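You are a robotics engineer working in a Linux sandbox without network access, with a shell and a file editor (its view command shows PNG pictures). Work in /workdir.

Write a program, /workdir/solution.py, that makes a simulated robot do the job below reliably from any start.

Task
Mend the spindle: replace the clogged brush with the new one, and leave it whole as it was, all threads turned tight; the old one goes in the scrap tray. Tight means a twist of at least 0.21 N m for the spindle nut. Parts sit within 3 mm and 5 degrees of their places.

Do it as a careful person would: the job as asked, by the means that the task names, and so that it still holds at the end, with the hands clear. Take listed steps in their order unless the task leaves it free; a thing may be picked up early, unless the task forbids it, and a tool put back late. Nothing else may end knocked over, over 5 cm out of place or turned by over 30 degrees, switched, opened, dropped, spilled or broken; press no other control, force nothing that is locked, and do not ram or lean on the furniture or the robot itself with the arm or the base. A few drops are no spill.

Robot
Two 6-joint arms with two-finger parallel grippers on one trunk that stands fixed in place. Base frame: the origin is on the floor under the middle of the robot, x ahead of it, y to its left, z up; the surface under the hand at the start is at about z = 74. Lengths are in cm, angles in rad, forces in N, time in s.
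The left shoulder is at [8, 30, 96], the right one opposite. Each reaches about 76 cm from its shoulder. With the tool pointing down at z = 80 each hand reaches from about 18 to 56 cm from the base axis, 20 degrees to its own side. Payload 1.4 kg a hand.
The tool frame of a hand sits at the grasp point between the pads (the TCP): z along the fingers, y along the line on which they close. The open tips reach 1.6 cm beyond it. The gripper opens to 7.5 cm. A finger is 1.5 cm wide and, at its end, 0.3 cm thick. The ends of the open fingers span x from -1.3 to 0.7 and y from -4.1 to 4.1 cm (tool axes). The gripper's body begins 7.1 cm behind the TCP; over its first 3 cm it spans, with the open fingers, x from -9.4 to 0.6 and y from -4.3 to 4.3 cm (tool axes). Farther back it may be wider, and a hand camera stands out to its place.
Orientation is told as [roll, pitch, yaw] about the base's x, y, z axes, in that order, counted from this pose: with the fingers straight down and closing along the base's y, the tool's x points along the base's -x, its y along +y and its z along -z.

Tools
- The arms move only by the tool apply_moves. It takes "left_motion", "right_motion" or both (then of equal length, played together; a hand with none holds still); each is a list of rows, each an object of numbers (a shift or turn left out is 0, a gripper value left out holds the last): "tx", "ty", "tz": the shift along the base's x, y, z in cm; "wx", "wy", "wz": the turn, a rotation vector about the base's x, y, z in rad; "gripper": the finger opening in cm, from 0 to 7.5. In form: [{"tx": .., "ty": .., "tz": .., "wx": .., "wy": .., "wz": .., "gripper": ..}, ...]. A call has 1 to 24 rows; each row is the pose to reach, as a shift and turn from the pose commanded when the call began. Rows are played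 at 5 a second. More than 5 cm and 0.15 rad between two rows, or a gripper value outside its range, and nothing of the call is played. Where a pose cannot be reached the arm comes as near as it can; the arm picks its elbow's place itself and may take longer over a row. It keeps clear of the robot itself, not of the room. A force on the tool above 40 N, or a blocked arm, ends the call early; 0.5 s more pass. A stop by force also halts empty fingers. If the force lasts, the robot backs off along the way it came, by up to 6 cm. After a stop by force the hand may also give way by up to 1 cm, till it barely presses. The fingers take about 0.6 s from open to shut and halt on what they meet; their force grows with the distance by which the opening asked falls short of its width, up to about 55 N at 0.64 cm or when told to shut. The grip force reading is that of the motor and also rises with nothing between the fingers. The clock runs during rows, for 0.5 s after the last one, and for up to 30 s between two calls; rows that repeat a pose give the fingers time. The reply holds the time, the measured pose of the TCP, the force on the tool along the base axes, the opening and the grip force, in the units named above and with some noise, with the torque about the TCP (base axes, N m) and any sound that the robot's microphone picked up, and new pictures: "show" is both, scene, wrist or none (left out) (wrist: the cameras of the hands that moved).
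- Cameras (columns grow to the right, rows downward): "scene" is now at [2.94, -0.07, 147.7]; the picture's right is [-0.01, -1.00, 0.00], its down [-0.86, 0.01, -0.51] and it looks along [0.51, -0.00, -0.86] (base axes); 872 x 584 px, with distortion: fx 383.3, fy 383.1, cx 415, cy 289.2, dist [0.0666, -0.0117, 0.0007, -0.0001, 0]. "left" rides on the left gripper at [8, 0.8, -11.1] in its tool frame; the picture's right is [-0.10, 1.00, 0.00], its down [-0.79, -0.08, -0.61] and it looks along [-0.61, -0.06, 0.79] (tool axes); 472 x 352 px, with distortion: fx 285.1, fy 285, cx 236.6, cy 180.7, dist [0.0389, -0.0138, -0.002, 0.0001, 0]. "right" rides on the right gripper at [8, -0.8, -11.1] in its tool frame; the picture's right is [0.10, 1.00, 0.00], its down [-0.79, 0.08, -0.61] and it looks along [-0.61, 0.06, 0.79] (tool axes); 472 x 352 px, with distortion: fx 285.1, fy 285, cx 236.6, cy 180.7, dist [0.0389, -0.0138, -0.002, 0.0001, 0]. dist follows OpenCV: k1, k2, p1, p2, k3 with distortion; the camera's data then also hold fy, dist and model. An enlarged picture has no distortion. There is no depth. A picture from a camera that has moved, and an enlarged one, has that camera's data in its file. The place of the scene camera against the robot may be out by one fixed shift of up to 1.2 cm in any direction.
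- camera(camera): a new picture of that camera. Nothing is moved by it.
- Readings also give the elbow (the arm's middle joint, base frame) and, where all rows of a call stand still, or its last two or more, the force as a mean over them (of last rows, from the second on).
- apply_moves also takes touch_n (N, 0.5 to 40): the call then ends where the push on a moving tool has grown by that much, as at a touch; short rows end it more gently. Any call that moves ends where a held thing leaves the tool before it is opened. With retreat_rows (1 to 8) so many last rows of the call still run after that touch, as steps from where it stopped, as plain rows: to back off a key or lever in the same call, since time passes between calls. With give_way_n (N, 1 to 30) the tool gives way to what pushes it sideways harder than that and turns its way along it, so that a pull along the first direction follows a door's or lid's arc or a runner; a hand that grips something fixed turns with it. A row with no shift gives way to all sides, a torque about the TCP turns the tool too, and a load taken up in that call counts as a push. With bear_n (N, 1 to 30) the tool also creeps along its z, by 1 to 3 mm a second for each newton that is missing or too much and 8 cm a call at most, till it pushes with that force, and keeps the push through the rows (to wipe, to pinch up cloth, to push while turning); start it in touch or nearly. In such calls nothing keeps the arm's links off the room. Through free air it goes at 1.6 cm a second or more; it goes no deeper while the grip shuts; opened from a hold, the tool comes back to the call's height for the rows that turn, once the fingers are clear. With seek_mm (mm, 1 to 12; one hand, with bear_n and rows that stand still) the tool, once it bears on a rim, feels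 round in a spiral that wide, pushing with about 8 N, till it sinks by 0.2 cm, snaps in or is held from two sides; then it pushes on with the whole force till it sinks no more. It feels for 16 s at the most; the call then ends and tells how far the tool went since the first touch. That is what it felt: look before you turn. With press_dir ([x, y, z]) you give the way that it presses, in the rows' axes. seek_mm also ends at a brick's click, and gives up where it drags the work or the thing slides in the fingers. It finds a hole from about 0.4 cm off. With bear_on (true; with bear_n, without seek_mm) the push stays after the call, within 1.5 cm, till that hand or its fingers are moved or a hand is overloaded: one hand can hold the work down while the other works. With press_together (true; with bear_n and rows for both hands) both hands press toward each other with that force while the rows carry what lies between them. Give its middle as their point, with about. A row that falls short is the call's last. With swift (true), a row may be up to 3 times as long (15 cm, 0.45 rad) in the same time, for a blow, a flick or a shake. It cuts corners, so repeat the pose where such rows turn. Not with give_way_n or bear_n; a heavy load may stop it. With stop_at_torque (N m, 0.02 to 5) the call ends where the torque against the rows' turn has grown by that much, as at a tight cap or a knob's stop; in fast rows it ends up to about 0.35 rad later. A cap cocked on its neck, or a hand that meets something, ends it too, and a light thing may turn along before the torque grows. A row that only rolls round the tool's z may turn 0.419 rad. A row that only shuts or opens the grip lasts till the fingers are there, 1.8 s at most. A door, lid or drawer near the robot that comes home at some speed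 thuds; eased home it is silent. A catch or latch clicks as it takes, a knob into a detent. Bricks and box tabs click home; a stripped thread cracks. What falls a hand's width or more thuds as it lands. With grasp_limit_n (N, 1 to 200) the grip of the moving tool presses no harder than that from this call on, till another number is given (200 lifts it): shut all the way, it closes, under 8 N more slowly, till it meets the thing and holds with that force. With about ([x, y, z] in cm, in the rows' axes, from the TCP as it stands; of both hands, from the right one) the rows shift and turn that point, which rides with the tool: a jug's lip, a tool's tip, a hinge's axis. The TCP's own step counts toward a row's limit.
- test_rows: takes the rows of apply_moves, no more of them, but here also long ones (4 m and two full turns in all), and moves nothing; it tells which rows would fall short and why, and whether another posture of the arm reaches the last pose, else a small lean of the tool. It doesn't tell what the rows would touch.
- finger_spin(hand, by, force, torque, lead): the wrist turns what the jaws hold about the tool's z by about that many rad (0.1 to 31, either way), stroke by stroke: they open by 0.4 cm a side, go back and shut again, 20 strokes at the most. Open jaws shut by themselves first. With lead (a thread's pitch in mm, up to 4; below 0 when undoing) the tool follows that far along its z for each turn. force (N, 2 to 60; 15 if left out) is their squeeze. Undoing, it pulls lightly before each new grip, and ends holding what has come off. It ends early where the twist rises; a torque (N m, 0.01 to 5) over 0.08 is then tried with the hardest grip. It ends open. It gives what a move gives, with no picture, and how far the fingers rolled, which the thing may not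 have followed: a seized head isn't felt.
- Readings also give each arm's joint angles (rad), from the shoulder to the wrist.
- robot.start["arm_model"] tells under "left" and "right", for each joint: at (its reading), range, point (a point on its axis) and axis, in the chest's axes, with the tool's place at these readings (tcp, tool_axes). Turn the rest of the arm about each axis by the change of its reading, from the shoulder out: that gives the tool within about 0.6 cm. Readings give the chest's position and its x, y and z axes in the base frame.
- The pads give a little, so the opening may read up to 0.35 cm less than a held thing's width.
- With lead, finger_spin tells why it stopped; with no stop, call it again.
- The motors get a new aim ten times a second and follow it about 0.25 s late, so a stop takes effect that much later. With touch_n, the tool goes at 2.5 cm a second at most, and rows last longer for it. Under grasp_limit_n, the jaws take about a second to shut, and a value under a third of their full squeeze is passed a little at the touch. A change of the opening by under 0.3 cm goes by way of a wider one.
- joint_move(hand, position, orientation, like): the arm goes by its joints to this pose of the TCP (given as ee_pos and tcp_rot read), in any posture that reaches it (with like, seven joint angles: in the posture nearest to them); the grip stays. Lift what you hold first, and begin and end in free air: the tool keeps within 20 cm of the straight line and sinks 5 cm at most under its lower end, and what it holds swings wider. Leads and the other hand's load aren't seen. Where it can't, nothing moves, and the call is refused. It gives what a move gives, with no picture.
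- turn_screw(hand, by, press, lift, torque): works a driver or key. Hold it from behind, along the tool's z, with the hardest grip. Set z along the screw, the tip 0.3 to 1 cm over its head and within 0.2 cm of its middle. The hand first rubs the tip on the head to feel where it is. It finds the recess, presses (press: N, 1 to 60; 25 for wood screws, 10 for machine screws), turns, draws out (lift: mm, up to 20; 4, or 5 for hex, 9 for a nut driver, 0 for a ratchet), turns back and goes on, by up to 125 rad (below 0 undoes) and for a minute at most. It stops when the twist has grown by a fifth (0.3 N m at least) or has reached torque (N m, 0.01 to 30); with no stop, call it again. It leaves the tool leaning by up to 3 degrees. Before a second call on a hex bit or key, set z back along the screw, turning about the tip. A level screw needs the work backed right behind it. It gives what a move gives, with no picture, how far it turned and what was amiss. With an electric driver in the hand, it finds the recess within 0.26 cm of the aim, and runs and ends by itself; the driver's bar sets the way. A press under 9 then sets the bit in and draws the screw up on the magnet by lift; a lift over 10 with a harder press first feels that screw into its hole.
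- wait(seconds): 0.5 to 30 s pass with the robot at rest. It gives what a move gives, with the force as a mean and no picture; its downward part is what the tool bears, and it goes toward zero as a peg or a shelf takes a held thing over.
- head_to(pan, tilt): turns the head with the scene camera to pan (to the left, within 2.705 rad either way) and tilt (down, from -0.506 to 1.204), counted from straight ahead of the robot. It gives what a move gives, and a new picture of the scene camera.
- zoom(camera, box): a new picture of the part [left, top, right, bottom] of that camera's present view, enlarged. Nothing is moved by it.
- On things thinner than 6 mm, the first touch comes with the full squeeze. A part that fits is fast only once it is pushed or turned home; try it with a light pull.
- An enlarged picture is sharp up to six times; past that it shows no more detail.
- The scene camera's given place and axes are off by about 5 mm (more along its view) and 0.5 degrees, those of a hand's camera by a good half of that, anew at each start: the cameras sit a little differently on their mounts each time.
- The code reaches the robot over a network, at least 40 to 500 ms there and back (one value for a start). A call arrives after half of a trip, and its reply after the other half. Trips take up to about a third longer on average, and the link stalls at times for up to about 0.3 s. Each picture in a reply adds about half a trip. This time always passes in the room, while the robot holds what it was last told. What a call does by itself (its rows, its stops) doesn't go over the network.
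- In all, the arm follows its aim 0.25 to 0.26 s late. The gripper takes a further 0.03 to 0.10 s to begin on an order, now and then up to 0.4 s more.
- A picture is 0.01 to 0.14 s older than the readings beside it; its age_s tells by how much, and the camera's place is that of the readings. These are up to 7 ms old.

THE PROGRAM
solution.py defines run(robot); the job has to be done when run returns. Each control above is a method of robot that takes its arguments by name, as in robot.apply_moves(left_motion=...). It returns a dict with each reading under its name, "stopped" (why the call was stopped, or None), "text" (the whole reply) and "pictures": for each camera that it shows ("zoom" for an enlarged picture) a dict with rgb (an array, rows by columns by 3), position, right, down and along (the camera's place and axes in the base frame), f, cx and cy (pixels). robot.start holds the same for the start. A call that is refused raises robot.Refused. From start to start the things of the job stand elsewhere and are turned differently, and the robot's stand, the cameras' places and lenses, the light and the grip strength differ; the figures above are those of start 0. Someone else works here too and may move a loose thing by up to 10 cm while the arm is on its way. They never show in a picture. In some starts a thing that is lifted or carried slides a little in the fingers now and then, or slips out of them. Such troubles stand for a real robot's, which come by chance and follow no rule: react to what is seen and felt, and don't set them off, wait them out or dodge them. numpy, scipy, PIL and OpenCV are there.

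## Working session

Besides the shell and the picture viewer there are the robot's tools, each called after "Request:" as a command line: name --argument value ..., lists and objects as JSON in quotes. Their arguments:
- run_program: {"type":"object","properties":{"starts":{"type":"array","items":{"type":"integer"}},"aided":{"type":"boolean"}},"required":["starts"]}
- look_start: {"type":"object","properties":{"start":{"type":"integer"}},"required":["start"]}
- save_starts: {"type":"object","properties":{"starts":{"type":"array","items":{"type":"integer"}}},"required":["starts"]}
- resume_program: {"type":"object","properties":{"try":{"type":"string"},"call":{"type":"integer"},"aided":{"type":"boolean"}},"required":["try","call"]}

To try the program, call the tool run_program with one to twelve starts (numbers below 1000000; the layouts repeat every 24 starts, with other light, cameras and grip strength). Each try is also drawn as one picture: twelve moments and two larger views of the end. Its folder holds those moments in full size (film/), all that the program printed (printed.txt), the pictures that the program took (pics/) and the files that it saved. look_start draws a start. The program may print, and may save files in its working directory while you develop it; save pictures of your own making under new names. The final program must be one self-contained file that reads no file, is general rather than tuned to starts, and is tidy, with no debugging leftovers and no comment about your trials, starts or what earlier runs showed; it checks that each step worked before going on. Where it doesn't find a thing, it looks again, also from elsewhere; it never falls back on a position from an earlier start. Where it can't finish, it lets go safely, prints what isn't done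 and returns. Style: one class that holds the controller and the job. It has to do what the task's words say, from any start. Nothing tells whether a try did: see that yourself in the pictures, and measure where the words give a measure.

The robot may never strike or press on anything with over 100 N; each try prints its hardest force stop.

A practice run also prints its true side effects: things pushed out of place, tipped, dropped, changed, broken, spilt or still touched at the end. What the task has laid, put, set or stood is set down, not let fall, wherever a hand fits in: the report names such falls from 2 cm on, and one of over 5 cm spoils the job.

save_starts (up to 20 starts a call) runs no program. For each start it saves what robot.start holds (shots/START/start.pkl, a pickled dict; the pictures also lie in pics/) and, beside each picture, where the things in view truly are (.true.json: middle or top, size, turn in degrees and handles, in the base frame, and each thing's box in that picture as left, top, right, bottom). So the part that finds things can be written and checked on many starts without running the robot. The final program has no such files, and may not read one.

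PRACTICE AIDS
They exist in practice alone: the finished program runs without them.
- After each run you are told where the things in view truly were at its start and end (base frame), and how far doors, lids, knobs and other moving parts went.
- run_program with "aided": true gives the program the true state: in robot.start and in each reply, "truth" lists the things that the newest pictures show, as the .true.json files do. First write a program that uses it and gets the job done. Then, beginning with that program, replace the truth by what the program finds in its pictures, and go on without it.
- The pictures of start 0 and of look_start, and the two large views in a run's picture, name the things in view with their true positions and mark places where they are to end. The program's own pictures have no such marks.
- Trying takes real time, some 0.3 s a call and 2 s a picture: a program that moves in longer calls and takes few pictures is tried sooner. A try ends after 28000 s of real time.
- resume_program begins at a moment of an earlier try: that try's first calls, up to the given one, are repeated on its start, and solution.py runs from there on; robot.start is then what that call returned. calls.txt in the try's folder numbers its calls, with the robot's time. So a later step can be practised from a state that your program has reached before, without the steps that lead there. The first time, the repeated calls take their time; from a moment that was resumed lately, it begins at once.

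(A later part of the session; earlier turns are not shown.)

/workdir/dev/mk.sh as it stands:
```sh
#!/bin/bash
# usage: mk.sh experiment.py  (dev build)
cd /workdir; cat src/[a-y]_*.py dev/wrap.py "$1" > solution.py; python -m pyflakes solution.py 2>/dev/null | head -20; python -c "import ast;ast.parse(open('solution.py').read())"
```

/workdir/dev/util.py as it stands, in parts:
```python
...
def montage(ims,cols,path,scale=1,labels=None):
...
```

Request:
run_program --starts '[100,101,102,103,104,105,106,107,108,109,110,111]' --aided false

```text
start 100: the program ran to its end; ended at 503 s after 262 calls; force stops 0; side effects: none; picture: runs/019_start100/film.png
truly, at the start (base frame, cm): new brush middle [31.2, -15.0, 76.0], turned -98.0 degrees; clamp flange middle [44.3, -6.0, 87.7], turned -90.0 degrees; spindle nut middle [44.3, -6.0, 89.1], turned -90.0 degrees; clogged brush middle [44.3, -6.0, 85.2], turned -90.0 degrees; scrap top [35.0, 13.3, 74.4], turned -58.0 degrees; brass thumb nut middle [38.5, 46.5, 74.8], turned -90.0 degrees; scrap tray middle [35.0, 13.3, 75.6], turned -58.0 degrees; brass thumb nut middle [45.1, 46.5, 74.8], turned -90.0 degrees; finger pad middle [30.8, 48.4, 75.5], turned -90.0 degrees; leaflet middle [65.5, -2.0, 87.3], turned -100.0 degrees
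truly, at the end (base frame, cm): new brush middle [44.3, -6.0, 85.2], turned -98.0 degrees; clamp flange middle [44.3, -6.0, 87.7], turned -88.0 degrees; spindle nut middle [44.3, -6.0, 89.1], turned -48.0 degrees; clogged brush middle [35.2, 13.9, 76.4], turned -56.0 degrees; scrap top [35.0, 13.3, 74.4], turned -58.0 degrees; finger pad middle [30.8, 48.4, 75.5], turned -90.0 degrees; brass thumb nut middle [38.5, 46.5, 74.8], turned -90.0 degrees; gripper finger middle [30.8, 58.9, 78.0], turned -90.0 degrees; brass thumb nut middle [45.1, 46.5, 74.8], turned -90.0 degrees; scrap tray middle [35.0, 13.3, 75.6], turned -58.0 degrees; gripper finger middle [30.8, 77.1, 78.0], turned 90.0 degrees
The nut took a twist of 0.48 N m.
The spindle is whole with its new brush, and the clogged one is in the scrap tray.

start 101: the program ran to its end; ended at 515 s after 277 calls; force stops 0; side effects: none; picture: runs/019_start101/film.png
truly, at the start (base frame, cm): new brush middle [41.3, -11.2, 76.0], turned -173.0 degrees; clamp flange middle [44.3, -1.0, 87.7], turned -90.0 degrees; spindle nut middle [44.3, -1.0, 89.1], turned -90.0 degrees; clogged brush middle [44.3, -1.0, 85.2], turned -90.0 degrees; scrap top [37.9, 14.2, 74.4], turned -88.0 degrees; scrap tray middle [37.9, 14.2, 75.6], turned -88.0 degrees; brass thumb nut middle [38.5, 51.5, 74.8], turned -90.0 degrees; brass thumb nut middle [45.1, 51.5, 74.8], turned -90.0 degrees; leaflet middle [65.3, -1.5, 87.3], turned -108.0 degrees; gripper finger middle [30.8, 63.9, 78.0], turned -90.0 degrees
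truly, at the end (base frame, cm): new brush middle [44.3, -1.0, 85.2], turned -143.0 degrees; clamp flange middle [44.3, -1.0, 87.7], turned -56.0 degrees; spindle nut middle [44.3, -1.0, 89.1], turned -29.0 degrees; clogged brush middle [38.4, 14.2, 76.4], turned -88.0 degrees; scrap top [37.9, 14.2, 74.4], turned -88.0 degrees; finger pad middle [30.8, 53.4, 75.5], turned -90.0 degrees; brass thumb nut middle [38.5, 51.5, 74.8], turned -90.0 degrees; brass thumb nut middle [45.1, 51.5, 74.8], turned -90.0 degrees; gripper finger middle [30.8, 63.9, 78.0], turned -90.0 degrees; scrap tray middle [37.9, 14.2, 75.6], turned -88.0 degrees
The nut took a twist of 0.44 N m.
The spindle is whole with its new brush, and the clogged one is in the scrap tray.

start 102: the program ran to its end; ended at 487 s after 262 calls; force stops 0; side effects: none; picture: runs/019_start102/film.png
truly, at the start (base frame, cm): new brush middle [39.4, -11.8, 76.0], turned -140.0 degrees; clamp flange middle [39.3, 4.0, 87.7], turned -90.0 degrees; spindle nut middle [39.3, 4.0, 89.1], turned -90.0 degrees; clogged brush middle [39.3, 4.0, 85.2], turned -90.0 degrees; scrap top [38.3, 20.2, 74.4], turned -71.0 degrees; scrap tray middle [38.3, 20.2, 75.6], turned -71.0 degrees; leaflet middle [62.9, 6.0, 87.3], turned -104.0 degrees; gripper finger middle [25.8, 68.9, 78.0], turned -90.0 degrees
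truly, at the end (base frame, cm): new brush middle [39.3, 4.0, 85.2], turned -127.0 degrees; clamp flange middle [39.3, 4.0, 87.7], turned -90.0 degrees; spindle nut middle [39.3, 4.0, 89.1], turned -47.0 degrees; clogged brush middle [39.0, 20.1, 76.4], turned -68.0 degrees; scrap top [38.3, 20.2, 74.4], turned -71.0 degrees; finger pad middle [25.8, 58.4, 75.5], turned -90.0 degrees; brass thumb nut middle [33.5, 56.5, 74.8], turned -90.0 degrees; brass thumb nut middle [40.1, 56.5, 74.8], turned -90.0 degrees; scrap tray middle [38.3, 20.2, 75.6], turned -71.0 degrees; gripper finger middle [25.8, 68.9, 78.0], turned -90.0 degrees
The nut took a twist of 0.46 N m.
The spindle is whole with its new brush, and the clogged one is in the scrap tray.

start 103: the program ran to its end; ended at 652 s after 294 calls; force stops 0; side effects: none; picture: runs/019_start103/film.png
truly, at the start (base frame, cm): new brush middle [42.4, -16.3, 76.0], turned -101.0 degrees; clamp flange middle [39.3, 4.0, 87.7], turned -90.0 degrees; spindle nut middle [39.3, 4.0, 89.1], turned -90.0 degrees; clogged brush middle [39.3, 4.0, 85.2], turned -90.0 degrees; scrap top [24.5, 19.7, 74.4], turned -64.0 degrees; scrap tray middle [24.5, 19.7, 75.6], turned -64.0 degrees; leaflet middle [57.6, 14.0, 87.3], turned -83.0 degrees; brass thumb nut middle [40.1, 56.5, 74.8], turned -90.0 degrees; gripper finger middle [25.8, 68.9, 78.0], turned -90.0 degrees
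truly, at the end (base frame, cm): new brush middle [39.3, 4.0, 85.2], turned -70.0 degrees; clamp flange middle [39.3, 4.0, 87.7], turned -90.0 degrees; spindle nut middle [39.3, 4.0, 89.1], turned -39.0 degrees; clogged brush middle [24.5, 20.0, 76.4], turned -122.0 degrees; scrap top [24.5, 19.7, 74.4], turned -64.0 degrees; finger pad middle [25.8, 58.4, 75.5], turned -90.0 degrees; brass thumb nut middle [33.5, 56.5, 74.8], turned -90.0 degrees; brass thumb nut middle [40.1, 56.5, 74.8], turned -90.0 degrees; scrap tray middle [24.5, 19.7, 75.6], turned -64.0 degrees; gripper finger middle [25.8, 68.9, 78.0], turned -90.0 degrees; leaflet middle [57.6, 14.0, 87.3], turned -83.0 degrees
Setback: the spindle nut has left the fingers.
The nut took a twist of 0.45 N m.
The spindle is whole with its new brush, and the clogged one is in the scrap tray.

start 104: the program ran to its end; ended at 544 s after 260 calls; force stops 0; side effects: none; picture: runs/019_start104/film.png
truly, at the start (base frame, cm): new brush middle [41.7, -16.6, 76.0], turned 64.0 degrees; clamp flange middle [44.3, -6.0, 87.7], turned -90.0 degrees; spindle nut middle [44.3, -6.0, 89.1], turned -90.0 degrees; clogged brush middle [44.3, -6.0, 85.2], turned -90.0 degrees; scrap top [32.6, 8.2, 74.4], turned -127.0 degrees; brass thumb nut middle [38.5, 46.5, 74.8], turned -90.0 degrees; brass thumb nut middle [45.1, 46.5, 74.8], turned -90.0 degrees; finger pad middle [30.8, 48.4, 75.5], turned -90.0 degrees; scrap tray middle [32.6, 8.2, 75.6], turned -127.0 degrees; leaflet middle [68.6, -10.2, 87.3], turned -84.0 degrees
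truly, at the end (base frame, cm): new brush middle [44.3, -6.0, 85.2], turned 47.0 degrees; clamp flange middle [44.3, -6.0, 87.7], turned -93.0 degrees; spindle nut middle [44.3, -6.0, 89.1], turned -44.0 degrees; clogged brush middle [32.9, 8.1, 76.4], turned -67.0 degrees; scrap top [32.6, 8.2, 74.4], turned -127.0 degrees; finger pad middle [30.8, 48.4, 75.5], turned -90.0 degrees; brass thumb nut middle [38.5, 46.5, 74.8], turned -90.0 degrees; gripper finger middle [30.8, 58.9, 78.0], turned -90.0 degrees; brass thumb nut middle [45.1, 46.5, 74.8], turned -90.0 degrees; gripper finger middle [30.8, 77.1, 78.0], turned 90.0 degrees; scrap tray middle [32.6, 8.2, 75.6], turned -127.0 degrees
The nut took a twist of 0.43 N m.
The spindle is whole with its new brush, and the clogged one is in the scrap tray.

start 105: the program ran to its end; ended at 553 s after 269 calls; force stops 0; side effects: none; picture: runs/019_start105/film.png
truly, at the start (base frame, cm): new brush middle [41.0, -9.8, 76.0], turned 13.0 degrees; clamp flange middle [49.3, 9.0, 87.7], turned -90.0 degrees; spindle nut middle [49.3, 9.0, 89.1], turned -90.0 degrees; clogged brush middle [49.3, 9.0, 85.2], turned -90.0 degrees; scrap top [37.0, 26.7, 74.4], turned -91.0 degrees; scrap tray middle [37.0, 26.7, 75.6], turned -91.0 degrees; leaflet middle [67.7, 13.8, 87.3], turned -94.0 degrees
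truly, at the end (base frame, cm): new brush middle [49.3, 9.0, 85.2], turned 36.0 degrees; clamp flange middle [49.3, 9.0, 87.7], turned -99.0 degrees; spindle nut middle [49.3, 9.0, 89.1], turned -35.0 degrees; clogged brush middle [37.4, 26.8, 76.4], turned -70.0 degrees; scrap top [37.0, 26.7, 74.4], turned -91.0 degrees; scrap tray middle [37.0, 26.7, 75.6], turned -91.0 degrees; finger pad middle [35.8, 63.4, 75.5], turned -90.0 degrees; brass thumb nut middle [43.5, 61.5, 74.8], turned -90.0 degrees; brass thumb nut middle [50.1, 61.5, 74.8], turned -90.0 degrees; gripper finger middle [35.8, 73.9, 78.0], turned -90.0 degrees
The nut took a twist of 0.44 N m.
The spindle is whole with its new brush, and the clogged one is in the scrap tray.

start 106: the program ran to its end; ended at 573 s after 291 calls; force stops 0; side effects: none; picture: runs/019_start106/film.png
truly, at the start (base frame, cm): new brush middle [51.8, 9.5, 76.0], turned 54.0 degrees; clamp flange middle [44.3, -1.0, 87.7], turned -90.0 degrees; spindle nut middle [44.3, -1.0, 89.1], turned -90.0 degrees; clogged brush middle [44.3, -1.0, 85.2], turned -90.0 degrees; scrap top [34.8, -16.1, 74.4], turned 136.0 degrees; scrap tray middle [34.8, -16.1, 75.6], turned 136.0 degrees; brass thumb nut middle [38.5, 51.5, 74.8], turned -90.0 degrees; brass thumb nut middle [45.1, 51.5, 74.8], turned -90.0 degrees; gripper finger middle [30.8, 63.9, 78.0], turned -90.0 degrees; leaflet middle [70.0, 1.0, 87.3], turned -94.0 degrees
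truly, at the end (base frame, cm): new brush middle [44.3, -1.0, 85.2], turned 9.0 degrees; clamp flange middle [44.3, -1.0, 87.7], turned -98.0 degrees; spindle nut middle [44.3, -1.0, 89.1], turned -41.0 degrees; clogged brush middle [34.8, -16.0, 76.4], turned -113.0 degrees; scrap top [34.8, -16.1, 74.4], turned 136.0 degrees; finger pad middle [30.8, 53.4, 75.5], turned -90.0 degrees; brass thumb nut middle [38.5, 51.5, 74.8], turned -90.0 degrees; brass thumb nut middle [45.1, 51.5, 74.8], turned -90.0 degrees; gripper finger middle [30.8, 63.9, 78.0], turned -90.0 degrees; scrap tray middle [34.8, -16.1, 75.6], turned 136.0 degrees
Setback: the spindle nut is not where it was.
The nut took a twist of 0.42 N m.
The spindle is whole with its new brush, and the clogged one is in the scrap tray.

start 107: the program ran to its end; ended at 567 s after 299 calls; force stops 0; side effects: none; picture: runs/019_start107/film.png
truly, at the start (base frame, cm): new brush middle [40.0, -19.4, 76.0], turned 162.0 degrees; clamp flange middle [39.3, 4.0, 87.7], turned -90.0 degrees; spindle nut middle [39.3, 4.0, 89.1], turned -90.0 degrees; clogged brush middle [39.3, 4.0, 85.2], turned -90.0 degrees; scrap top [37.4, 22.5, 74.4], turned -86.0 degrees; scrap tray middle [37.4, 22.5, 75.6], turned -86.0 degrees; brass thumb nut middle [40.1, 56.5, 74.8], turned -90.0 degrees; leaflet middle [61.1, -2.8, 87.3], turned -97.0 degrees; gripper finger middle [25.8, 68.9, 78.0], turned -90.0 degrees
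truly, at the end (base frame, cm): new brush middle [39.3, 4.0, 85.2], turned -178.0 degrees; clamp flange middle [39.3, 4.0, 87.7], turned -81.0 degrees; spindle nut middle [39.3, 4.0, 89.1], turned -44.0 degrees; clogged brush middle [37.9, 22.5, 76.4], turned -75.0 degrees; scrap top [37.4, 22.5, 74.4], turned -86.0 degrees; finger pad middle [25.8, 58.4, 75.5], turned -90.0 degrees; brass thumb nut middle [33.5, 56.5, 74.8], turned -90.0 degrees; brass thumb nut middle [40.1, 56.5, 74.8], turned -90.0 degrees; scrap tray middle [37.4, 22.5, 75.6], turned -86.0 degrees; gripper finger middle [25.8, 68.9, 78.0], turned -90.0 degrees
Setback: the new brush is not where it was.
Setback: the new brush did not come up (stopped in row 9 (right hand): the held thing left the tool; the commanded pose is now the measured one).
The nut took a twist of 0.42 N m.
The spindle is whole with its new brush, and the clogged one is in the scrap tray.

start 108: the program ran to its end; ended at 575 s after 292 calls; force stops 0; side effects: none; picture: runs/019_start108/film.png
truly, at the start (base frame, cm): new brush middle [45.2, -21.4, 76.0], turned 92.0 degrees; clamp flange middle [44.3, -1.0, 87.7], turned -90.0 degrees; spindle nut middle [44.3, -1.0, 89.1], turned -90.0 degrees; clogged brush middle [44.3, -1.0, 85.2], turned -90.0 degrees; scrap top [30.4, 8.6, 74.4], turned -86.0 degrees; brass thumb nut middle [38.5, 51.5, 74.8], turned -90.0 degrees; brass thumb nut middle [45.1, 51.5, 74.8], turned -90.0 degrees; scrap tray middle [30.4, 8.6, 75.6], turned -86.0 degrees; finger pad middle [30.8, 53.4, 75.5], turned -90.0 degrees; leaflet middle [64.0, 3.9, 87.3], turned -79.0 degrees
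truly, at the end (base frame, cm): new brush middle [44.3, -1.0, 85.2], turned 115.0 degrees; clamp flange middle [44.3, -1.0, 87.7], turned -91.0 degrees; spindle nut middle [44.3, -1.0, 89.1], turned 43.0 degrees; clogged brush middle [30.3, 9.3, 76.4], turned -89.0 degrees; scrap top [30.4, 8.6, 74.4], turned -86.0 degrees; finger pad middle [30.8, 53.4, 75.5], turned -90.0 degrees; brass thumb nut middle [38.5, 51.5, 74.8], turned -90.0 degrees; brass thumb nut middle [45.1, 51.5, 74.8], turned -90.0 degrees; gripper finger middle [30.8, 63.9, 78.0], turned -90.0 degrees; scrap tray middle [30.4, 8.6, 75.6], turned -86.0 degrees
The nut took a twist of 0.67 N m.
The spindle is whole with its new brush, and the clogged one is in the scrap tray.

start 109: the program ran to its end; ended at 540 s after 279 calls; force stops 0; side effects: none; picture: runs/019_start109/film.png
truly, at the start (base frame, cm): new brush middle [33.5, -20.4, 76.0], turned -68.0 degrees; clamp flange middle [39.3, -6.0, 87.7], turned -90.0 degrees; spindle nut middle [39.3, -6.0, 89.1], turned -90.0 degrees; clogged brush middle [39.3, -6.0, 85.2], turned -90.0 degrees; scrap top [33.5, 14.3, 74.4], turned -72.0 degrees; brass thumb nut middle [40.1, 46.5, 74.8], turned -90.0 degrees; scrap tray middle [33.5, 14.3, 75.6], turned -72.0 degrees; brass thumb nut middle [33.5, 46.5, 74.8], turned -90.0 degrees; leaflet middle [57.7, -14.6, 87.3], turned -94.0 degrees; finger pad middle [25.8, 48.4, 75.5], turned -90.0 degrees
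truly, at the end (base frame, cm): new brush middle [39.3, -6.0, 85.2], turned -51.0 degrees; clamp flange middle [39.3, -6.0, 87.7], turned -96.0 degrees; spindle nut middle [39.3, -6.0, 89.1], turned -36.0 degrees; clogged brush middle [33.7, 14.7, 76.4], turned -69.0 degrees; scrap top [33.5, 14.3, 74.4], turned -72.0 degrees; finger pad middle [25.8, 48.4, 75.5], turned -90.0 degrees; brass thumb nut middle [33.5, 46.5, 74.8], turned -90.0 degrees; brass thumb nut middle [40.1, 46.5, 74.8], turned -90.0 degrees; gripper finger middle [25.8, 58.9, 78.0], turned -90.0 degrees; scrap tray middle [33.5, 14.3, 75.6], turned -72.0 degrees; gripper finger middle [25.8, 77.1, 78.0], turned 90.0 degrees; leaflet middle [57.7, -14.6, 87.3], turned -94.0 degrees
Setback: the clamp flange did not come up (stopped in row 9 (right hand): the held thing left the tool; the commanded pose is now the measured one).
The nut took a twist of 0.47 N m.
The spindle is whole with its new brush, and the clogged one is in the scrap tray.

start 110: the program ran to its end; ended at 508 s after 266 calls; force stops 0; side effects: none; picture: runs/019_start110/film.png
truly, at the start (base frame, cm): new brush middle [36.5, -15.5, 76.0], turned 15.0 degrees; clamp flange middle [39.3, 4.0, 87.7], turned -90.0 degrees; spindle nut middle [39.3, 4.0, 89.1], turned -90.0 degrees; clogged brush middle [39.3, 4.0, 85.2], turned -90.0 degrees; scrap top [25.8, 16.5, 74.4], turned -109.0 degrees; scrap tray middle [25.8, 16.5, 75.6], turned -109.0 degrees; brass thumb nut middle [40.1, 56.5, 74.8], turned -90.0 degrees; leaflet middle [59.2, 7.2, 87.3], turned -84.0 degrees; gripper finger middle [25.8, 68.9, 78.0], turned -90.0 degrees
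truly, at the end (base frame, cm): new brush middle [39.3, 4.0, 85.2], turned 36.0 degrees; clamp flange middle [39.3, 4.0, 87.7], turned -62.0 degrees; spindle nut middle [39.3, 4.0, 89.1], turned -40.0 degrees; clogged brush middle [26.1, 16.2, 76.4], turned -117.0 degrees; scrap top [25.8, 16.5, 74.4], turned -109.0 degrees; finger pad middle [25.8, 58.4, 75.5], turned -90.0 degrees; brass thumb nut middle [33.5, 56.5, 74.8], turned -90.0 degrees; brass thumb nut middle [40.1, 56.5, 74.8], turned -90.0 degrees; scrap tray middle [25.8, 16.5, 75.6], turned -109.0 degrees; gripper finger middle [25.8, 68.9, 78.0], turned -90.0 degrees
The nut took a twist of 0.41 N m.
The spindle is whole with its new brush, and the clogged one is in the scrap tray.

start 111: the program ran to its end; ended at 343 s after 189 calls; force stops 0; side effects: none; picture: runs/019_start111/film.png
truly, at the start (base frame, cm): new brush middle [33.3, -13.7, 76.0], turned 104.0 degrees; clamp flange middle [44.3, -1.0, 87.7], turned -90.0 degrees; spindle nut middle [44.3, -1.0, 89.1], turned -90.0 degrees; clogged brush middle [44.3, -1.0, 85.2], turned -90.0 degrees; scrap top [35.2, 13.5, 74.4], turned -83.0 degrees; scrap tray middle [35.2, 13.5, 75.6], turned -83.0 degrees; brass thumb nut middle [38.5, 51.5, 74.8], turned -90.0 degrees; brass thumb nut middle [45.1, 51.5, 74.8], turned -90.0 degrees; finger pad middle [30.8, 53.4, 75.5], turned -90.0 degrees; leaflet middle [62.5, -12.2, 87.3], turned -91.0 degrees
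truly, at the end (base frame, cm): new brush middle [44.3, -1.0, 85.2], turned 111.0 degrees; clamp flange middle [44.3, -1.0, 87.7], turned -98.0 degrees; spindle nut middle [43.8, -8.7, 75.4], turned 98.0 degrees; clogged brush middle [35.3, 13.8, 76.4], turned -81.0 degrees; scrap top [35.2, 13.5, 74.4], turned -83.0 degrees; finger pad middle [30.8, 53.4, 75.5], turned -90.0 degrees; brass thumb nut middle [38.5, 51.5, 74.8], turned -90.0 degrees; brass thumb nut middle [45.1, 51.5, 74.8], turned -90.0 degrees; gripper finger middle [30.8, 63.9, 78.0], turned -90.0 degrees; scrap tray middle [35.2, 13.5, 75.6], turned -83.0 degrees; gripper finger middle [30.8, 82.1, 78.0], turned 90.0 degrees
Setback: the spindle nut did not come up (stopped in row 9 (right hand): the held thing left the tool; the commanded pose is now the measured one).
Setback: no hand can get at the spindle nut.
Setback: no hand can get at the spindle nut.
Setback: no hand can get at the spindle nut.
Setback: no hand can get at the spindle nut.
Not done: the spindle nut is not seen at its place (spindle); the nut is not known to be tight.
```

View /workdir/runs/019_start111/film.png

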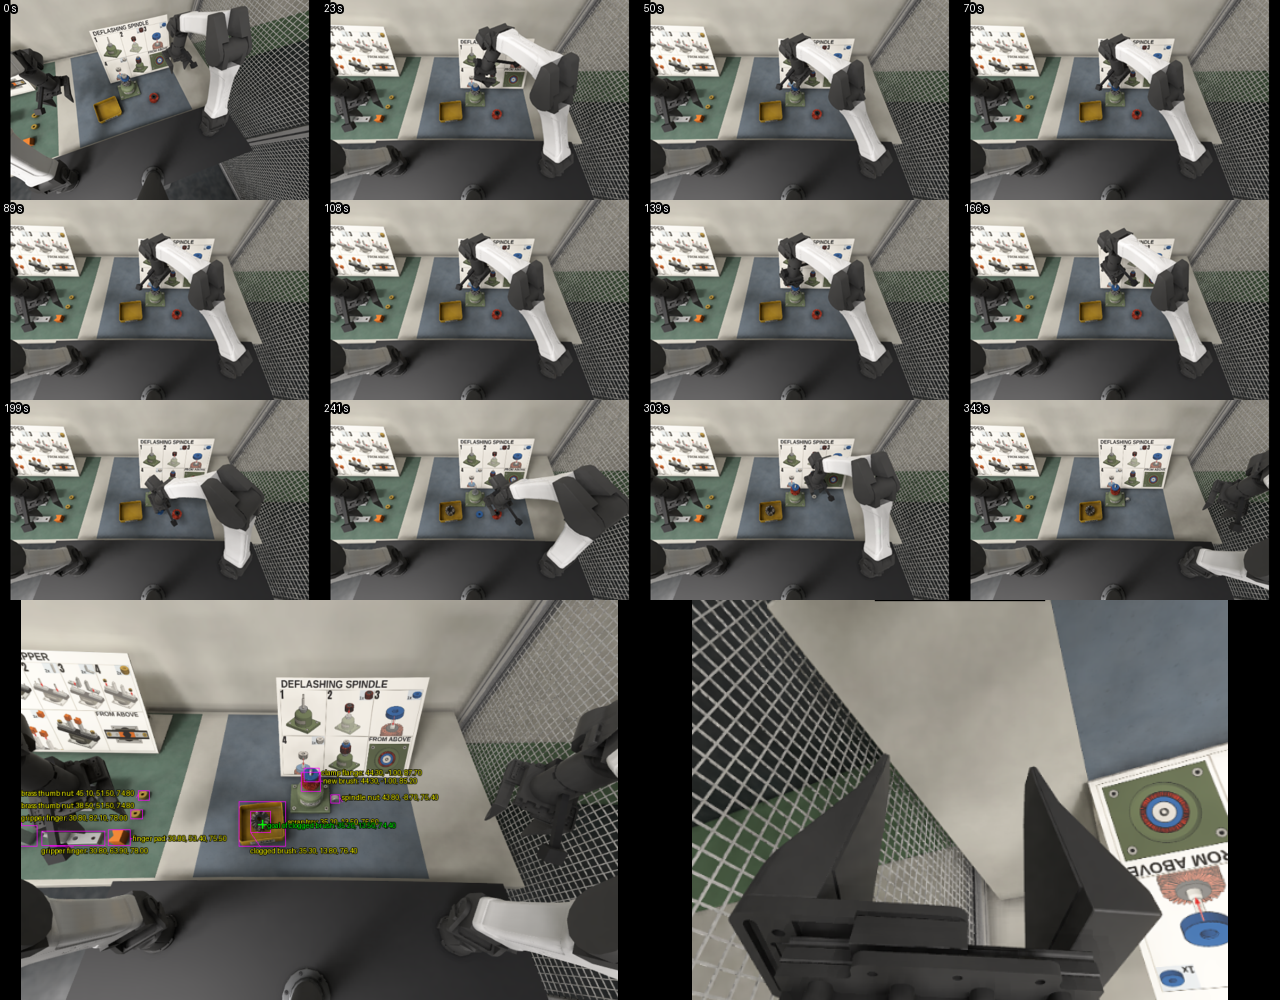

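```bash
cd /workdir && ls runs/019_start111/pics | tail -12; tail -32 runs/019_start111/calls.txt | tr '\n' ';'; echo; tail -45 runs/019_start108/calls.txt | tr '\n' ';'; ls runs/019_start108/pics | tail -14; cat dev/pics.py
```

```text
217_zoom.json
217_zoom.png
218_zoom.json
218_zoom.png
219_zoom.json
219_zoom.png
221_zoom.json
221_zoom.png
222_zoom.json
222_zoom.png
223_zoom.json
223_zoom.png
158 291.5 s apply_moves;159 293.9 s apply_moves;160 294.1 s zoom;161 296.6 s apply_moves;162 297.9 s apply_moves;163 299.9 s apply_moves;164 300.0 s zoom;165 303.5 s apply_moves;166 303.6 s zoom;167 306.8 s apply_moves;168 308.4 s apply_moves;169 309.4 s apply_moves;170 312.4 s apply_moves;171 313.8 s apply_moves;172 317.6 s apply_moves;173 317.7 s zoom;174 317.9 s zoom;175 318.2 s zoom;176 321.1 s zoom;177 327.3 s apply_moves;178 327.5 s zoom;179 327.7 s zoom;180 328.0 s zoom;181 330.7 s zoom;182 334.6 s zoom;183 334.9 s zoom;184 335.1 s zoom;185 336.2 s zoom;186 340.1 s zoom;187 340.4 s zoom;188 340.7 s zoom;189 343.4 s zoom;
248 494.3 s apply_moves;249 496.4 s apply_moves;250 499.5 s apply_moves;251 501.2 s apply_moves;252 504.1 s apply_moves;253 506.0 s apply_moves;254 509.5 s apply_moves;255 510.8 s apply_moves;256 511.0 s zoom;257 512.8 s apply_moves;258 515.7 s apply_moves;259 517.6 s apply_moves;260 521.1 s apply_moves;261 522.4 s apply_moves;262 525.3 s apply_moves;263 527.2 s apply_moves;264 530.3 s apply_moves;265 531.6 s apply_moves;266 534.5 s apply_moves;267 536.4 s apply_moves;268 540.7 s apply_moves;269 542.0 s apply_moves;270 544.9 s apply_moves;271 546.8 s apply_moves;272 547.9 s apply_moves;273 549.2 s apply_moves;274 549.4 s zoom;275 551.4 s apply_moves;276 553.5 s apply_moves;277 555.0 s apply_moves;278 556.2 s apply_moves;279 557.6 s apply_moves;280 558.9 s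 apply_moves;281 560.1 s apply_moves;282 561.4 s apply_moves;283 562.9 s apply_moves;284 564.4 s apply_moves;285 565.7 s apply_moves;286 567.8 s apply_moves;287 568.0 s zoom;288 569.7 s apply_moves;289 574.0 s apply_moves;290 574.2 s zoom;291 574.5 s zoom;292 574.8 s zoom;278_zoom.json
278_zoom.png
297_zoom.json
297_zoom.png
317_zoom.json
317_zoom.png
330_zoom.json
330_zoom.png
334_zoom.json
334_zoom.png
335_zoom.json
335_zoom.png
336_zoom.json
336_zoom.png
# usage: pics.py run firstcall lastcall : raw pictures -> view/a.png
from util import *
D=load2(sys.argv[1]); P=[(e['n'],p) for e in D['log'] for p in e['pics'].values() if int(sys.argv[2])<=e['n']<=int(sys.argv[3])][:20]
montage([cv2.resize(p['rgb'],(472,351),interpolation=cv2.INTER_AREA) for n,p in P],min(4,len(P)),'/workdir/view/a.png',labels=['#%d'%n for n,p in P])
```

```bash
cd /workdir && cat > dev/mont.py <<'EOF'
# usage: mont.py RUN_DIR n_last [skip_last] -> view/a.png
from util import *
fs=sorted(glob.glob('/workdir/runs/%s/pics/*.png'%sys.argv[1])); n=int(sys.argv[2]); k=int(sys.argv[3]) if len(sys.argv)>3 else 0
fs=fs[-(n+k):len(fs)-k]
montage([cv2.resize(cv2.imread(f)[...,::-1],(472,351),interpolation=cv2.INTER_AREA) for f in fs],min(3,len(fs)),sys.argv[4] if len(sys.argv)>4 else '/workdir/view/a.png',labels=[f.split('/')[-1] for f in fs])
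EOF
python dev/mont.py 019_start111 6 12 /workdir/view/a.png; python dev/mont.py 019_start108 6 1 /workdir/view/b.png
```

```text
(no output)
```

View /workdir/view/a.png

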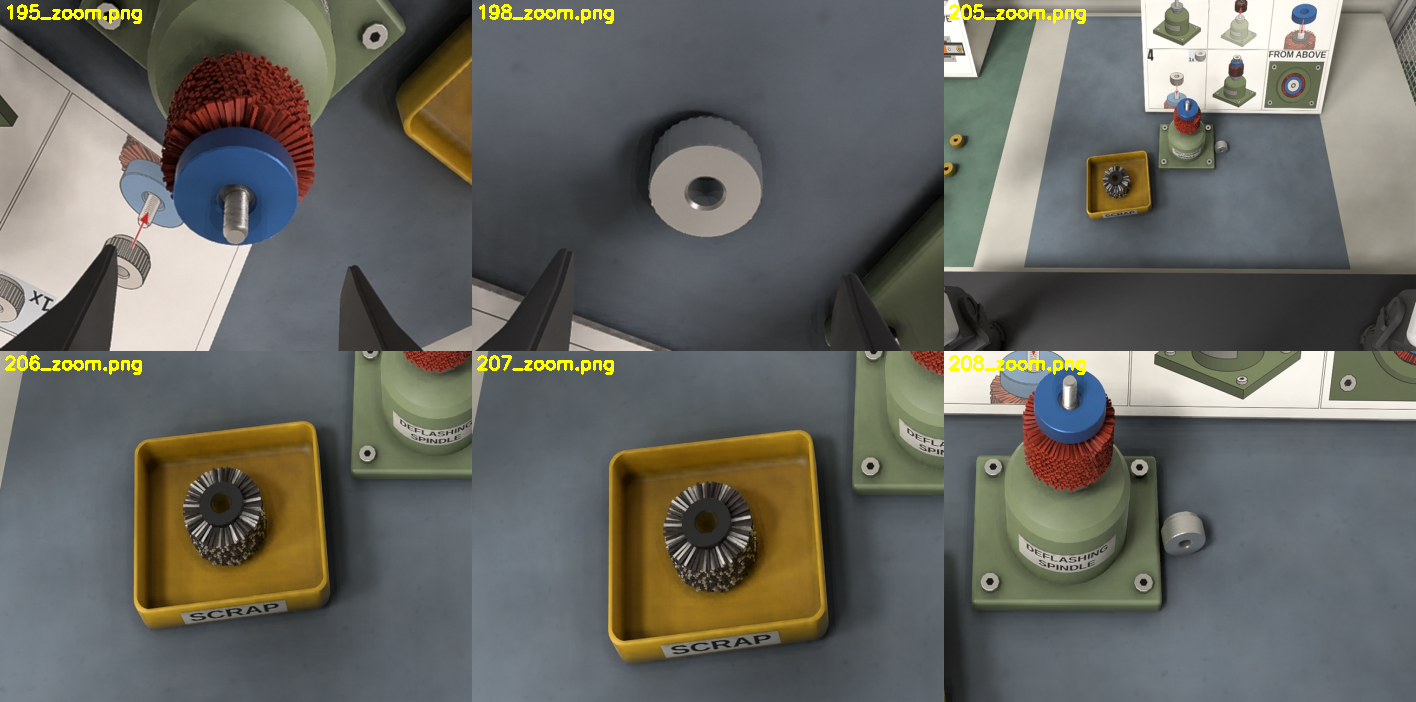

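View /workdir/view/b.png

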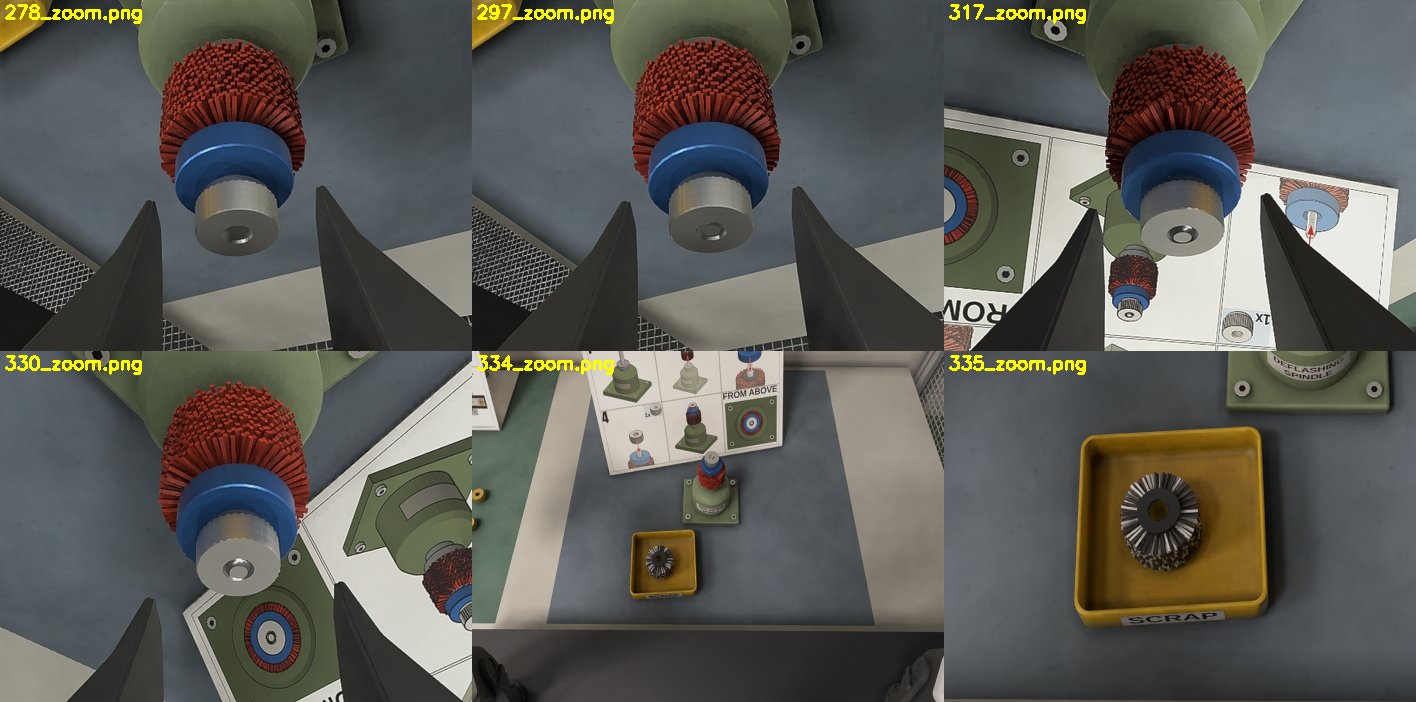

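```bash
cd /workdir; ls dev; cat dev/tq.py
```

```text
base.py
best.py
cal.py
cal2.py
cal_u.py
crop.py
d15.py
drop.py
e1.py
e2.py
e3.py
e4.py
e5.py
e6.py
e7.py
ed.py
fit0.py
fits.py
fric.py
fric2.py
full.py
gf.py
hyper.py
inhand.py
kin.py
lay.py
ls.py
mk.sh
mkset.py
mock.py
mont.py
pics.py
plain.py
reg.py
rows.py
shares.py
sides.py
sides2.py
sides3.py
slides.py
t1.py
t10.py
t11.py
t12.py
t13.py
t14.py
t15.py
t2.py
t3.py
t4.py
t5.py
t6.py
t7.py
t8.py
t9.py
tidy.py
tq.py
util.py
vt.py
wrap.py
import sys; sys.path.insert(0,'/workdir/dev')
from util import *
exec(''.join(open(f).read() for f in sorted(glob.glob('/workdir/src/[a-d]_*.py'))))
def both(e,h):
    r=e[h+'_tcp_rot']; R=about(2,r[2])@about(1,r[1])@about(0,r[0])@FINGERS_DOWN
    F=np.array(e[h+'_contact_force']); T=np.array(e[h+'_wrist_torque'])
    lever=R@np.array([4.42,0,0])/100
    return T[2], -(T+np.cross(lever,F))@R[:,2], np.linalg.norm(F)
if __name__=='__main__':
  for run in sys.argv[1:]:
    try: D=load2(run,False)
    except Exception: continue
    L=D['log']
    idx=[i for i,e in enumerate(L) if e['kw'].get('grasp_limit_n')==200]
    i=idx[-1]; h='left' if 'left_motion' in L[i]['kw'] else 'right'
    out=[]
    for e in L[i:i+18]:
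        if e['call']!='apply_moves' or e[h+'_grip_width']>3.2: break
        t=[t for t in e.get('truth') or [] if t['name']=='spindle nut']
        out.append('%s:%.2f/%.2f'%(('%.0f'%t[0]['yaw'] if t else '',)+both(e,h)[:2]))
    free=[both(e,hh) for e in L[:85] for hh in ('left','right') if hh+'_motion' in e['kw'] and e['kw'].get('swift') and e[hh+'_grip_width']>3.5 and e['kw'][hh+'_motion'][-1]['wz']<0]
    run_=[both(e,h) for e in L if e['kw'].get('stop_at_torque') and not e['stopped']]
    print(run,h[0],'open',np.mean(free,0).round(2),np.std(free,0).round(2)[:2],'running',np.mean(run_,0).round(2)[:2],' '.join(out))
```

```bash
cd /workdir && python dev/tq.py 17:1 17:2 17:3 17:4 17:9 17:10 17:11 17:12 17:13 17:17 17:18 17:20 18:14 18:15 18:21 18:23 18:25 18:26 18:27 18:29 | cut -c1-260; cat dev/full.py; dev/mk.sh dev/full.py
```

```text
17:1 r open [0.02 0.14 3.81] [0.03 0.15] running [0.04 0.09] -34:0.03/0.04 -34:0.18/0.20 -35:0.42/0.54
17:2 l open [0.01 0.11 4.69] [0.02 0.18] running [0.02 0.05] -6:-0.05/-0.11 -7:0.21/0.19 -9:0.29/0.31 -10:0.35/0.38 -11:0.30/0.35 -11:0.31/0.30 -12:0.17/0.17 -12:0.13/0.18 -12:0.19/0.16 -12:0.37/0.34 -13:0.38/0.38 -15:0.42/0.39
17:3 r open [0.02 0.06 2.91] [0.03 0.13] running [0.05 0.1 ] -43:-0.02/-0.07 -43:0.27/0.25 -44:0.38/0.40 -45:0.37/0.41 -45:0.28/0.29 -45:0.22/0.27 -45:0.16/0.23 -45:0.21/0.20 -45:0.31/0.31 -46:0.42/0.44
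17:4 r open [0.03 0.1  2.91] [0.03 0.12] running [0.03 0.07] -36:-0.02/-0.06 -37:0.22/0.24 -37:0.27/0.29 -37:0.28/0.36 -37:0.23/0.27 -37:0.19/0.23 -38:0.34/0.31 -38:0.41/0.42
17:9 l open [0.03 0.12 5.23] [0.03 0.21] running [0.02 0.13] -25:-0.10/-0.08 -25:0.23/0.21 -27:0.30/0.33 -28:0.38/0.37 -30:0.44/0.47
17:10 r open [0.02 0.09 3.49] [0.02 0.15] running [0.05 0.18] -2:-0.04/0.01 -3:0.20/0.22 -4:0.26/0.28 -5:0.28/0.36 -6:0.29/0.28 -6:0.13/0.17 -6:0.09/0.08 -6:0.16/0.22 -6:0.29/0.32 -7:0.34/0.37 -9:0.37/0.40 -11:0.42/0.41
17:11 r open [0.01 0.09 2.51] [0.04 0.13] running [0.05 0.2 ] -35:0.02/-0.01 -35:0.19/0.15 -37:0.27/0.30 -39:0.30/0.37 -41:0.37/0.41 -43:0.38/0.41 -45:0.49/0.50
17:12 r open [0.01 0.15 4.83] [0.03 0.21] running [0.04 0.18] -3:-0.08/-0.09 -3:0.19/0.22 -5:0.27/0.31 -7:0.26/0.36 -8:0.34/0.31 -8:0.23/0.26 -8:0.12/0.11 -8:0.21/0.16 -9:0.30/0.33 -9:0.36/0.39 -11:0.39/0.39 -12:0.46/0.47
17:13 r open [0.01 0.06 1.99] [0.02 0.09] running [0.03 0.11] -32:-0.04/-0.09 -32:0.17/0.15 -33:0.27/0.28 -35:0.31/0.27 -35:0.22/0.25 -35:0.17/0.18 -35:0.25/0.25 -36:0.31/0.26 -37:0.39/0.44 -38:0.46/0.48
17:17 l open [0.03 0.15 5.36] [0.03 0.23] running [0.03 0.13] -33:-0.02/-0.04 -33:0.17/0.17 -33:0.26/0.34 -33:0.17/0.17 -33:0.17/0.21 -33:0.32/0.39 -35:0.36/0.41 -36:0.39/0.40 -38:0.39/0.38 -39:0.48/0.47
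17:18 l open [0.02 0.04 4.4 ] [0.03 0.22] running [0.03 0.04] -36:0.00/-0.03 -37:0.19/0.19 -38:0.24/0.23 -41:0.32/0.30 -42:0.34/0.34 -44:0.38/0.41 -46:0.54/0.63
17:20 l open [0.02 0.17 4.04] [0.02 0.13] running [0.05 0.15] -97:0.05/0.06 -98:0.46/0.50
18:14 l open [0.02 0.09 2.94] [0.03 0.16] running [0.04 0.07] -64:-0.01/0.01 -64:0.24/0.21 -65:0.28/0.35 -67:0.41/0.45
18:15 r open [0.03 0.05 4.42] [0.04 0.23] running [0.03 0.13] 2:-0.05/-0.11 2:0.16/0.20 2:0.14/0.13 2:0.23/0.22 1:0.30/0.32 0:0.38/0.44 -2:0.42/0.44
18:21 l open [0.02 0.17 4.91] [0.02 0.17] running [0.05 0.23] 6:-0.05/-0.02 6:0.30/0.27 5:0.50/0.48
18:23 r open [0.02 0.05 4.27] [0.03 0.19] running [0.04 0.08] -34:-0.03/-0.06 -34:0.21/0.22 -35:0.33/0.45 -35:0.12/0.13 -35:0.31/0.34 -36:0.37/0.43 -37:0.36/0.38 -39:0.40/0.39 -40:0.41/0.43
18:25 l open [0.01 0.05 5.77] [0.04 0.31] running [0.04 0.15] -95:-0.04/0.04 -96:0.27/0.29 -97:0.37/0.45 -99:0.41/0.44
18:26 l open [0.01 0.15 5.48] [0.02 0.2 ] running [0.04 0.12] -83:-0.01/0.04 -83:0.22/0.28 -85:0.24/0.34 -87:0.33/0.41 -89:0.40/0.47 -91:0.45/0.50
18:27 r open [0.02 0.02 2.3 ] [0.04 0.1 ] running [0.04 0.1 ] 10:0.03/-0.00 9:0.11/0.15 7:0.15/0.11 5:0.14/0.12 2:0.16/0.12 0:0.26/0.26 -2:0.23/0.25 -4:0.31/0.36 -6:0.32/0.30 -8:0.39/0.38 -10:0.44/0.43
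18:29 l open [0.02 0.15 5.32] [0.02 0.25] running [0.05 0.24] -15:-0.04/-0.01 -16:0.11/0.16 -18:0.11/0.12 -20:0.15/0.20 -21:0.17/0.15 -23:0.13/0.06 -23:0.12/0.14 -25:0.17/0.19 -26:0.19/0.21 -28:0.28/0.30 -30:0.25/0.28 -31:0.31/0.31 -33:0.35/0.40 -34:0.36/0.37 
def run(robot): dev_run(robot, lambda r: SpindleJob(r).work())
```

Request:
run_program --starts '[108,111]' --aided true

```text
start 108: the program ran to its end; ended at 551 s after 281 calls; force stops 0; side effects: none; picture: runs/020_start108/film.png
truly, at the start (base frame, cm): new brush middle [45.2, -21.4, 76.0], turned 92.0 degrees; clamp flange middle [44.3, -1.0, 87.7], turned -90.0 degrees; spindle nut middle [44.3, -1.0, 89.1], turned -90.0 degrees; clogged brush middle [44.3, -1.0, 85.2], turned -90.0 degrees; scrap top [30.4, 8.6, 74.4], turned -86.0 degrees; brass thumb nut middle [38.5, 51.5, 74.8], turned -90.0 degrees; brass thumb nut middle [45.1, 51.5, 74.8], turned -90.0 degrees; scrap tray middle [30.4, 8.6, 75.6], turned -86.0 degrees; finger pad middle [30.8, 53.4, 75.5], turned -90.0 degrees; leaflet middle [64.0, 3.9, 87.3], turned -79.0 degrees
truly, at the end (base frame, cm): new brush middle [44.3, -1.0, 85.2], turned 115.0 degrees; clamp flange middle [44.3, -1.0, 87.7], turned -87.0 degrees; spindle nut middle [44.3, -1.0, 89.1], turned -103.0 degrees; clogged brush middle [30.4, 9.1, 76.4], turned -80.0 degrees; scrap top [30.4, 8.6, 74.4], turned -86.0 degrees; finger pad middle [30.8, 53.4, 75.5], turned -90.0 degrees; brass thumb nut middle [38.5, 51.5, 74.8], turned -90.0 degrees; brass thumb nut middle [45.1, 51.5, 74.8], turned -90.0 degrees; gripper finger middle [30.8, 63.9, 78.0], turned -90.0 degrees; scrap tray middle [30.4, 8.6, 75.6], turned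 -86.0 degrees
The nut took a twist of 0.47 N m.
The spindle is whole with its new brush, and the clogged one is in the scrap tray.
DEV real 550 s cpu 25 s calls 281

start 111: the program ran to its end; ended at 517 s after 272 calls; force stops 0; side effects: none; picture: runs/020_start111/film.png
truly, at the start (base frame, cm): new brush middle [33.3, -13.7, 76.0], turned 104.0 degrees; clamp flange middle [44.3, -1.0, 87.7], turned -90.0 degrees; spindle nut middle [44.3, -1.0, 89.1], turned -90.0 degrees; clogged brush middle [44.3, -1.0, 85.2], turned -90.0 degrees; scrap top [35.2, 13.5, 74.4], turned -83.0 degrees; scrap tray middle [35.2, 13.5, 75.6], turned -83.0 degrees; brass thumb nut middle [38.5, 51.5, 74.8], turned -90.0 degrees; brass thumb nut middle [45.1, 51.5, 74.8], turned -90.0 degrees; finger pad middle [30.8, 53.4, 75.5], turned -90.0 degrees; leaflet middle [62.5, -12.2, 87.3], turned -91.0 degrees
truly, at the end (base frame, cm): new brush middle [44.3, -1.0, 85.2], turned 122.0 degrees; clamp flange middle [44.3, -1.0, 87.7], turned -66.0 degrees; spindle nut middle [44.3, -1.0, 89.1], turned -41.0 degrees; clogged brush middle [35.2, 13.8, 76.4], turned -83.0 degrees; scrap top [35.2, 13.5, 74.4], turned -83.0 degrees; finger pad middle [30.8, 53.4, 75.5], turned -90.0 degrees; brass thumb nut middle [38.5, 51.5, 74.8], turned -90.0 degrees; brass thumb nut middle [45.1, 51.5, 74.8], turned -90.0 degrees; gripper finger middle [30.8, 63.9, 78.0], turned -90.0 degrees; scrap tray middle [35.2, 13.5, 75.6], turned -83.0 degrees; gripper finger middle [30.8, 82.1, 78.0], turned 90.0 degrees
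Setback: the new brush is not where it was.
The nut took a twist of 0.41 N m.
The spindle is whole with its new brush, and the clogged one is in the scrap tray.
DEV real 542 s cpu 33 s calls 272
```

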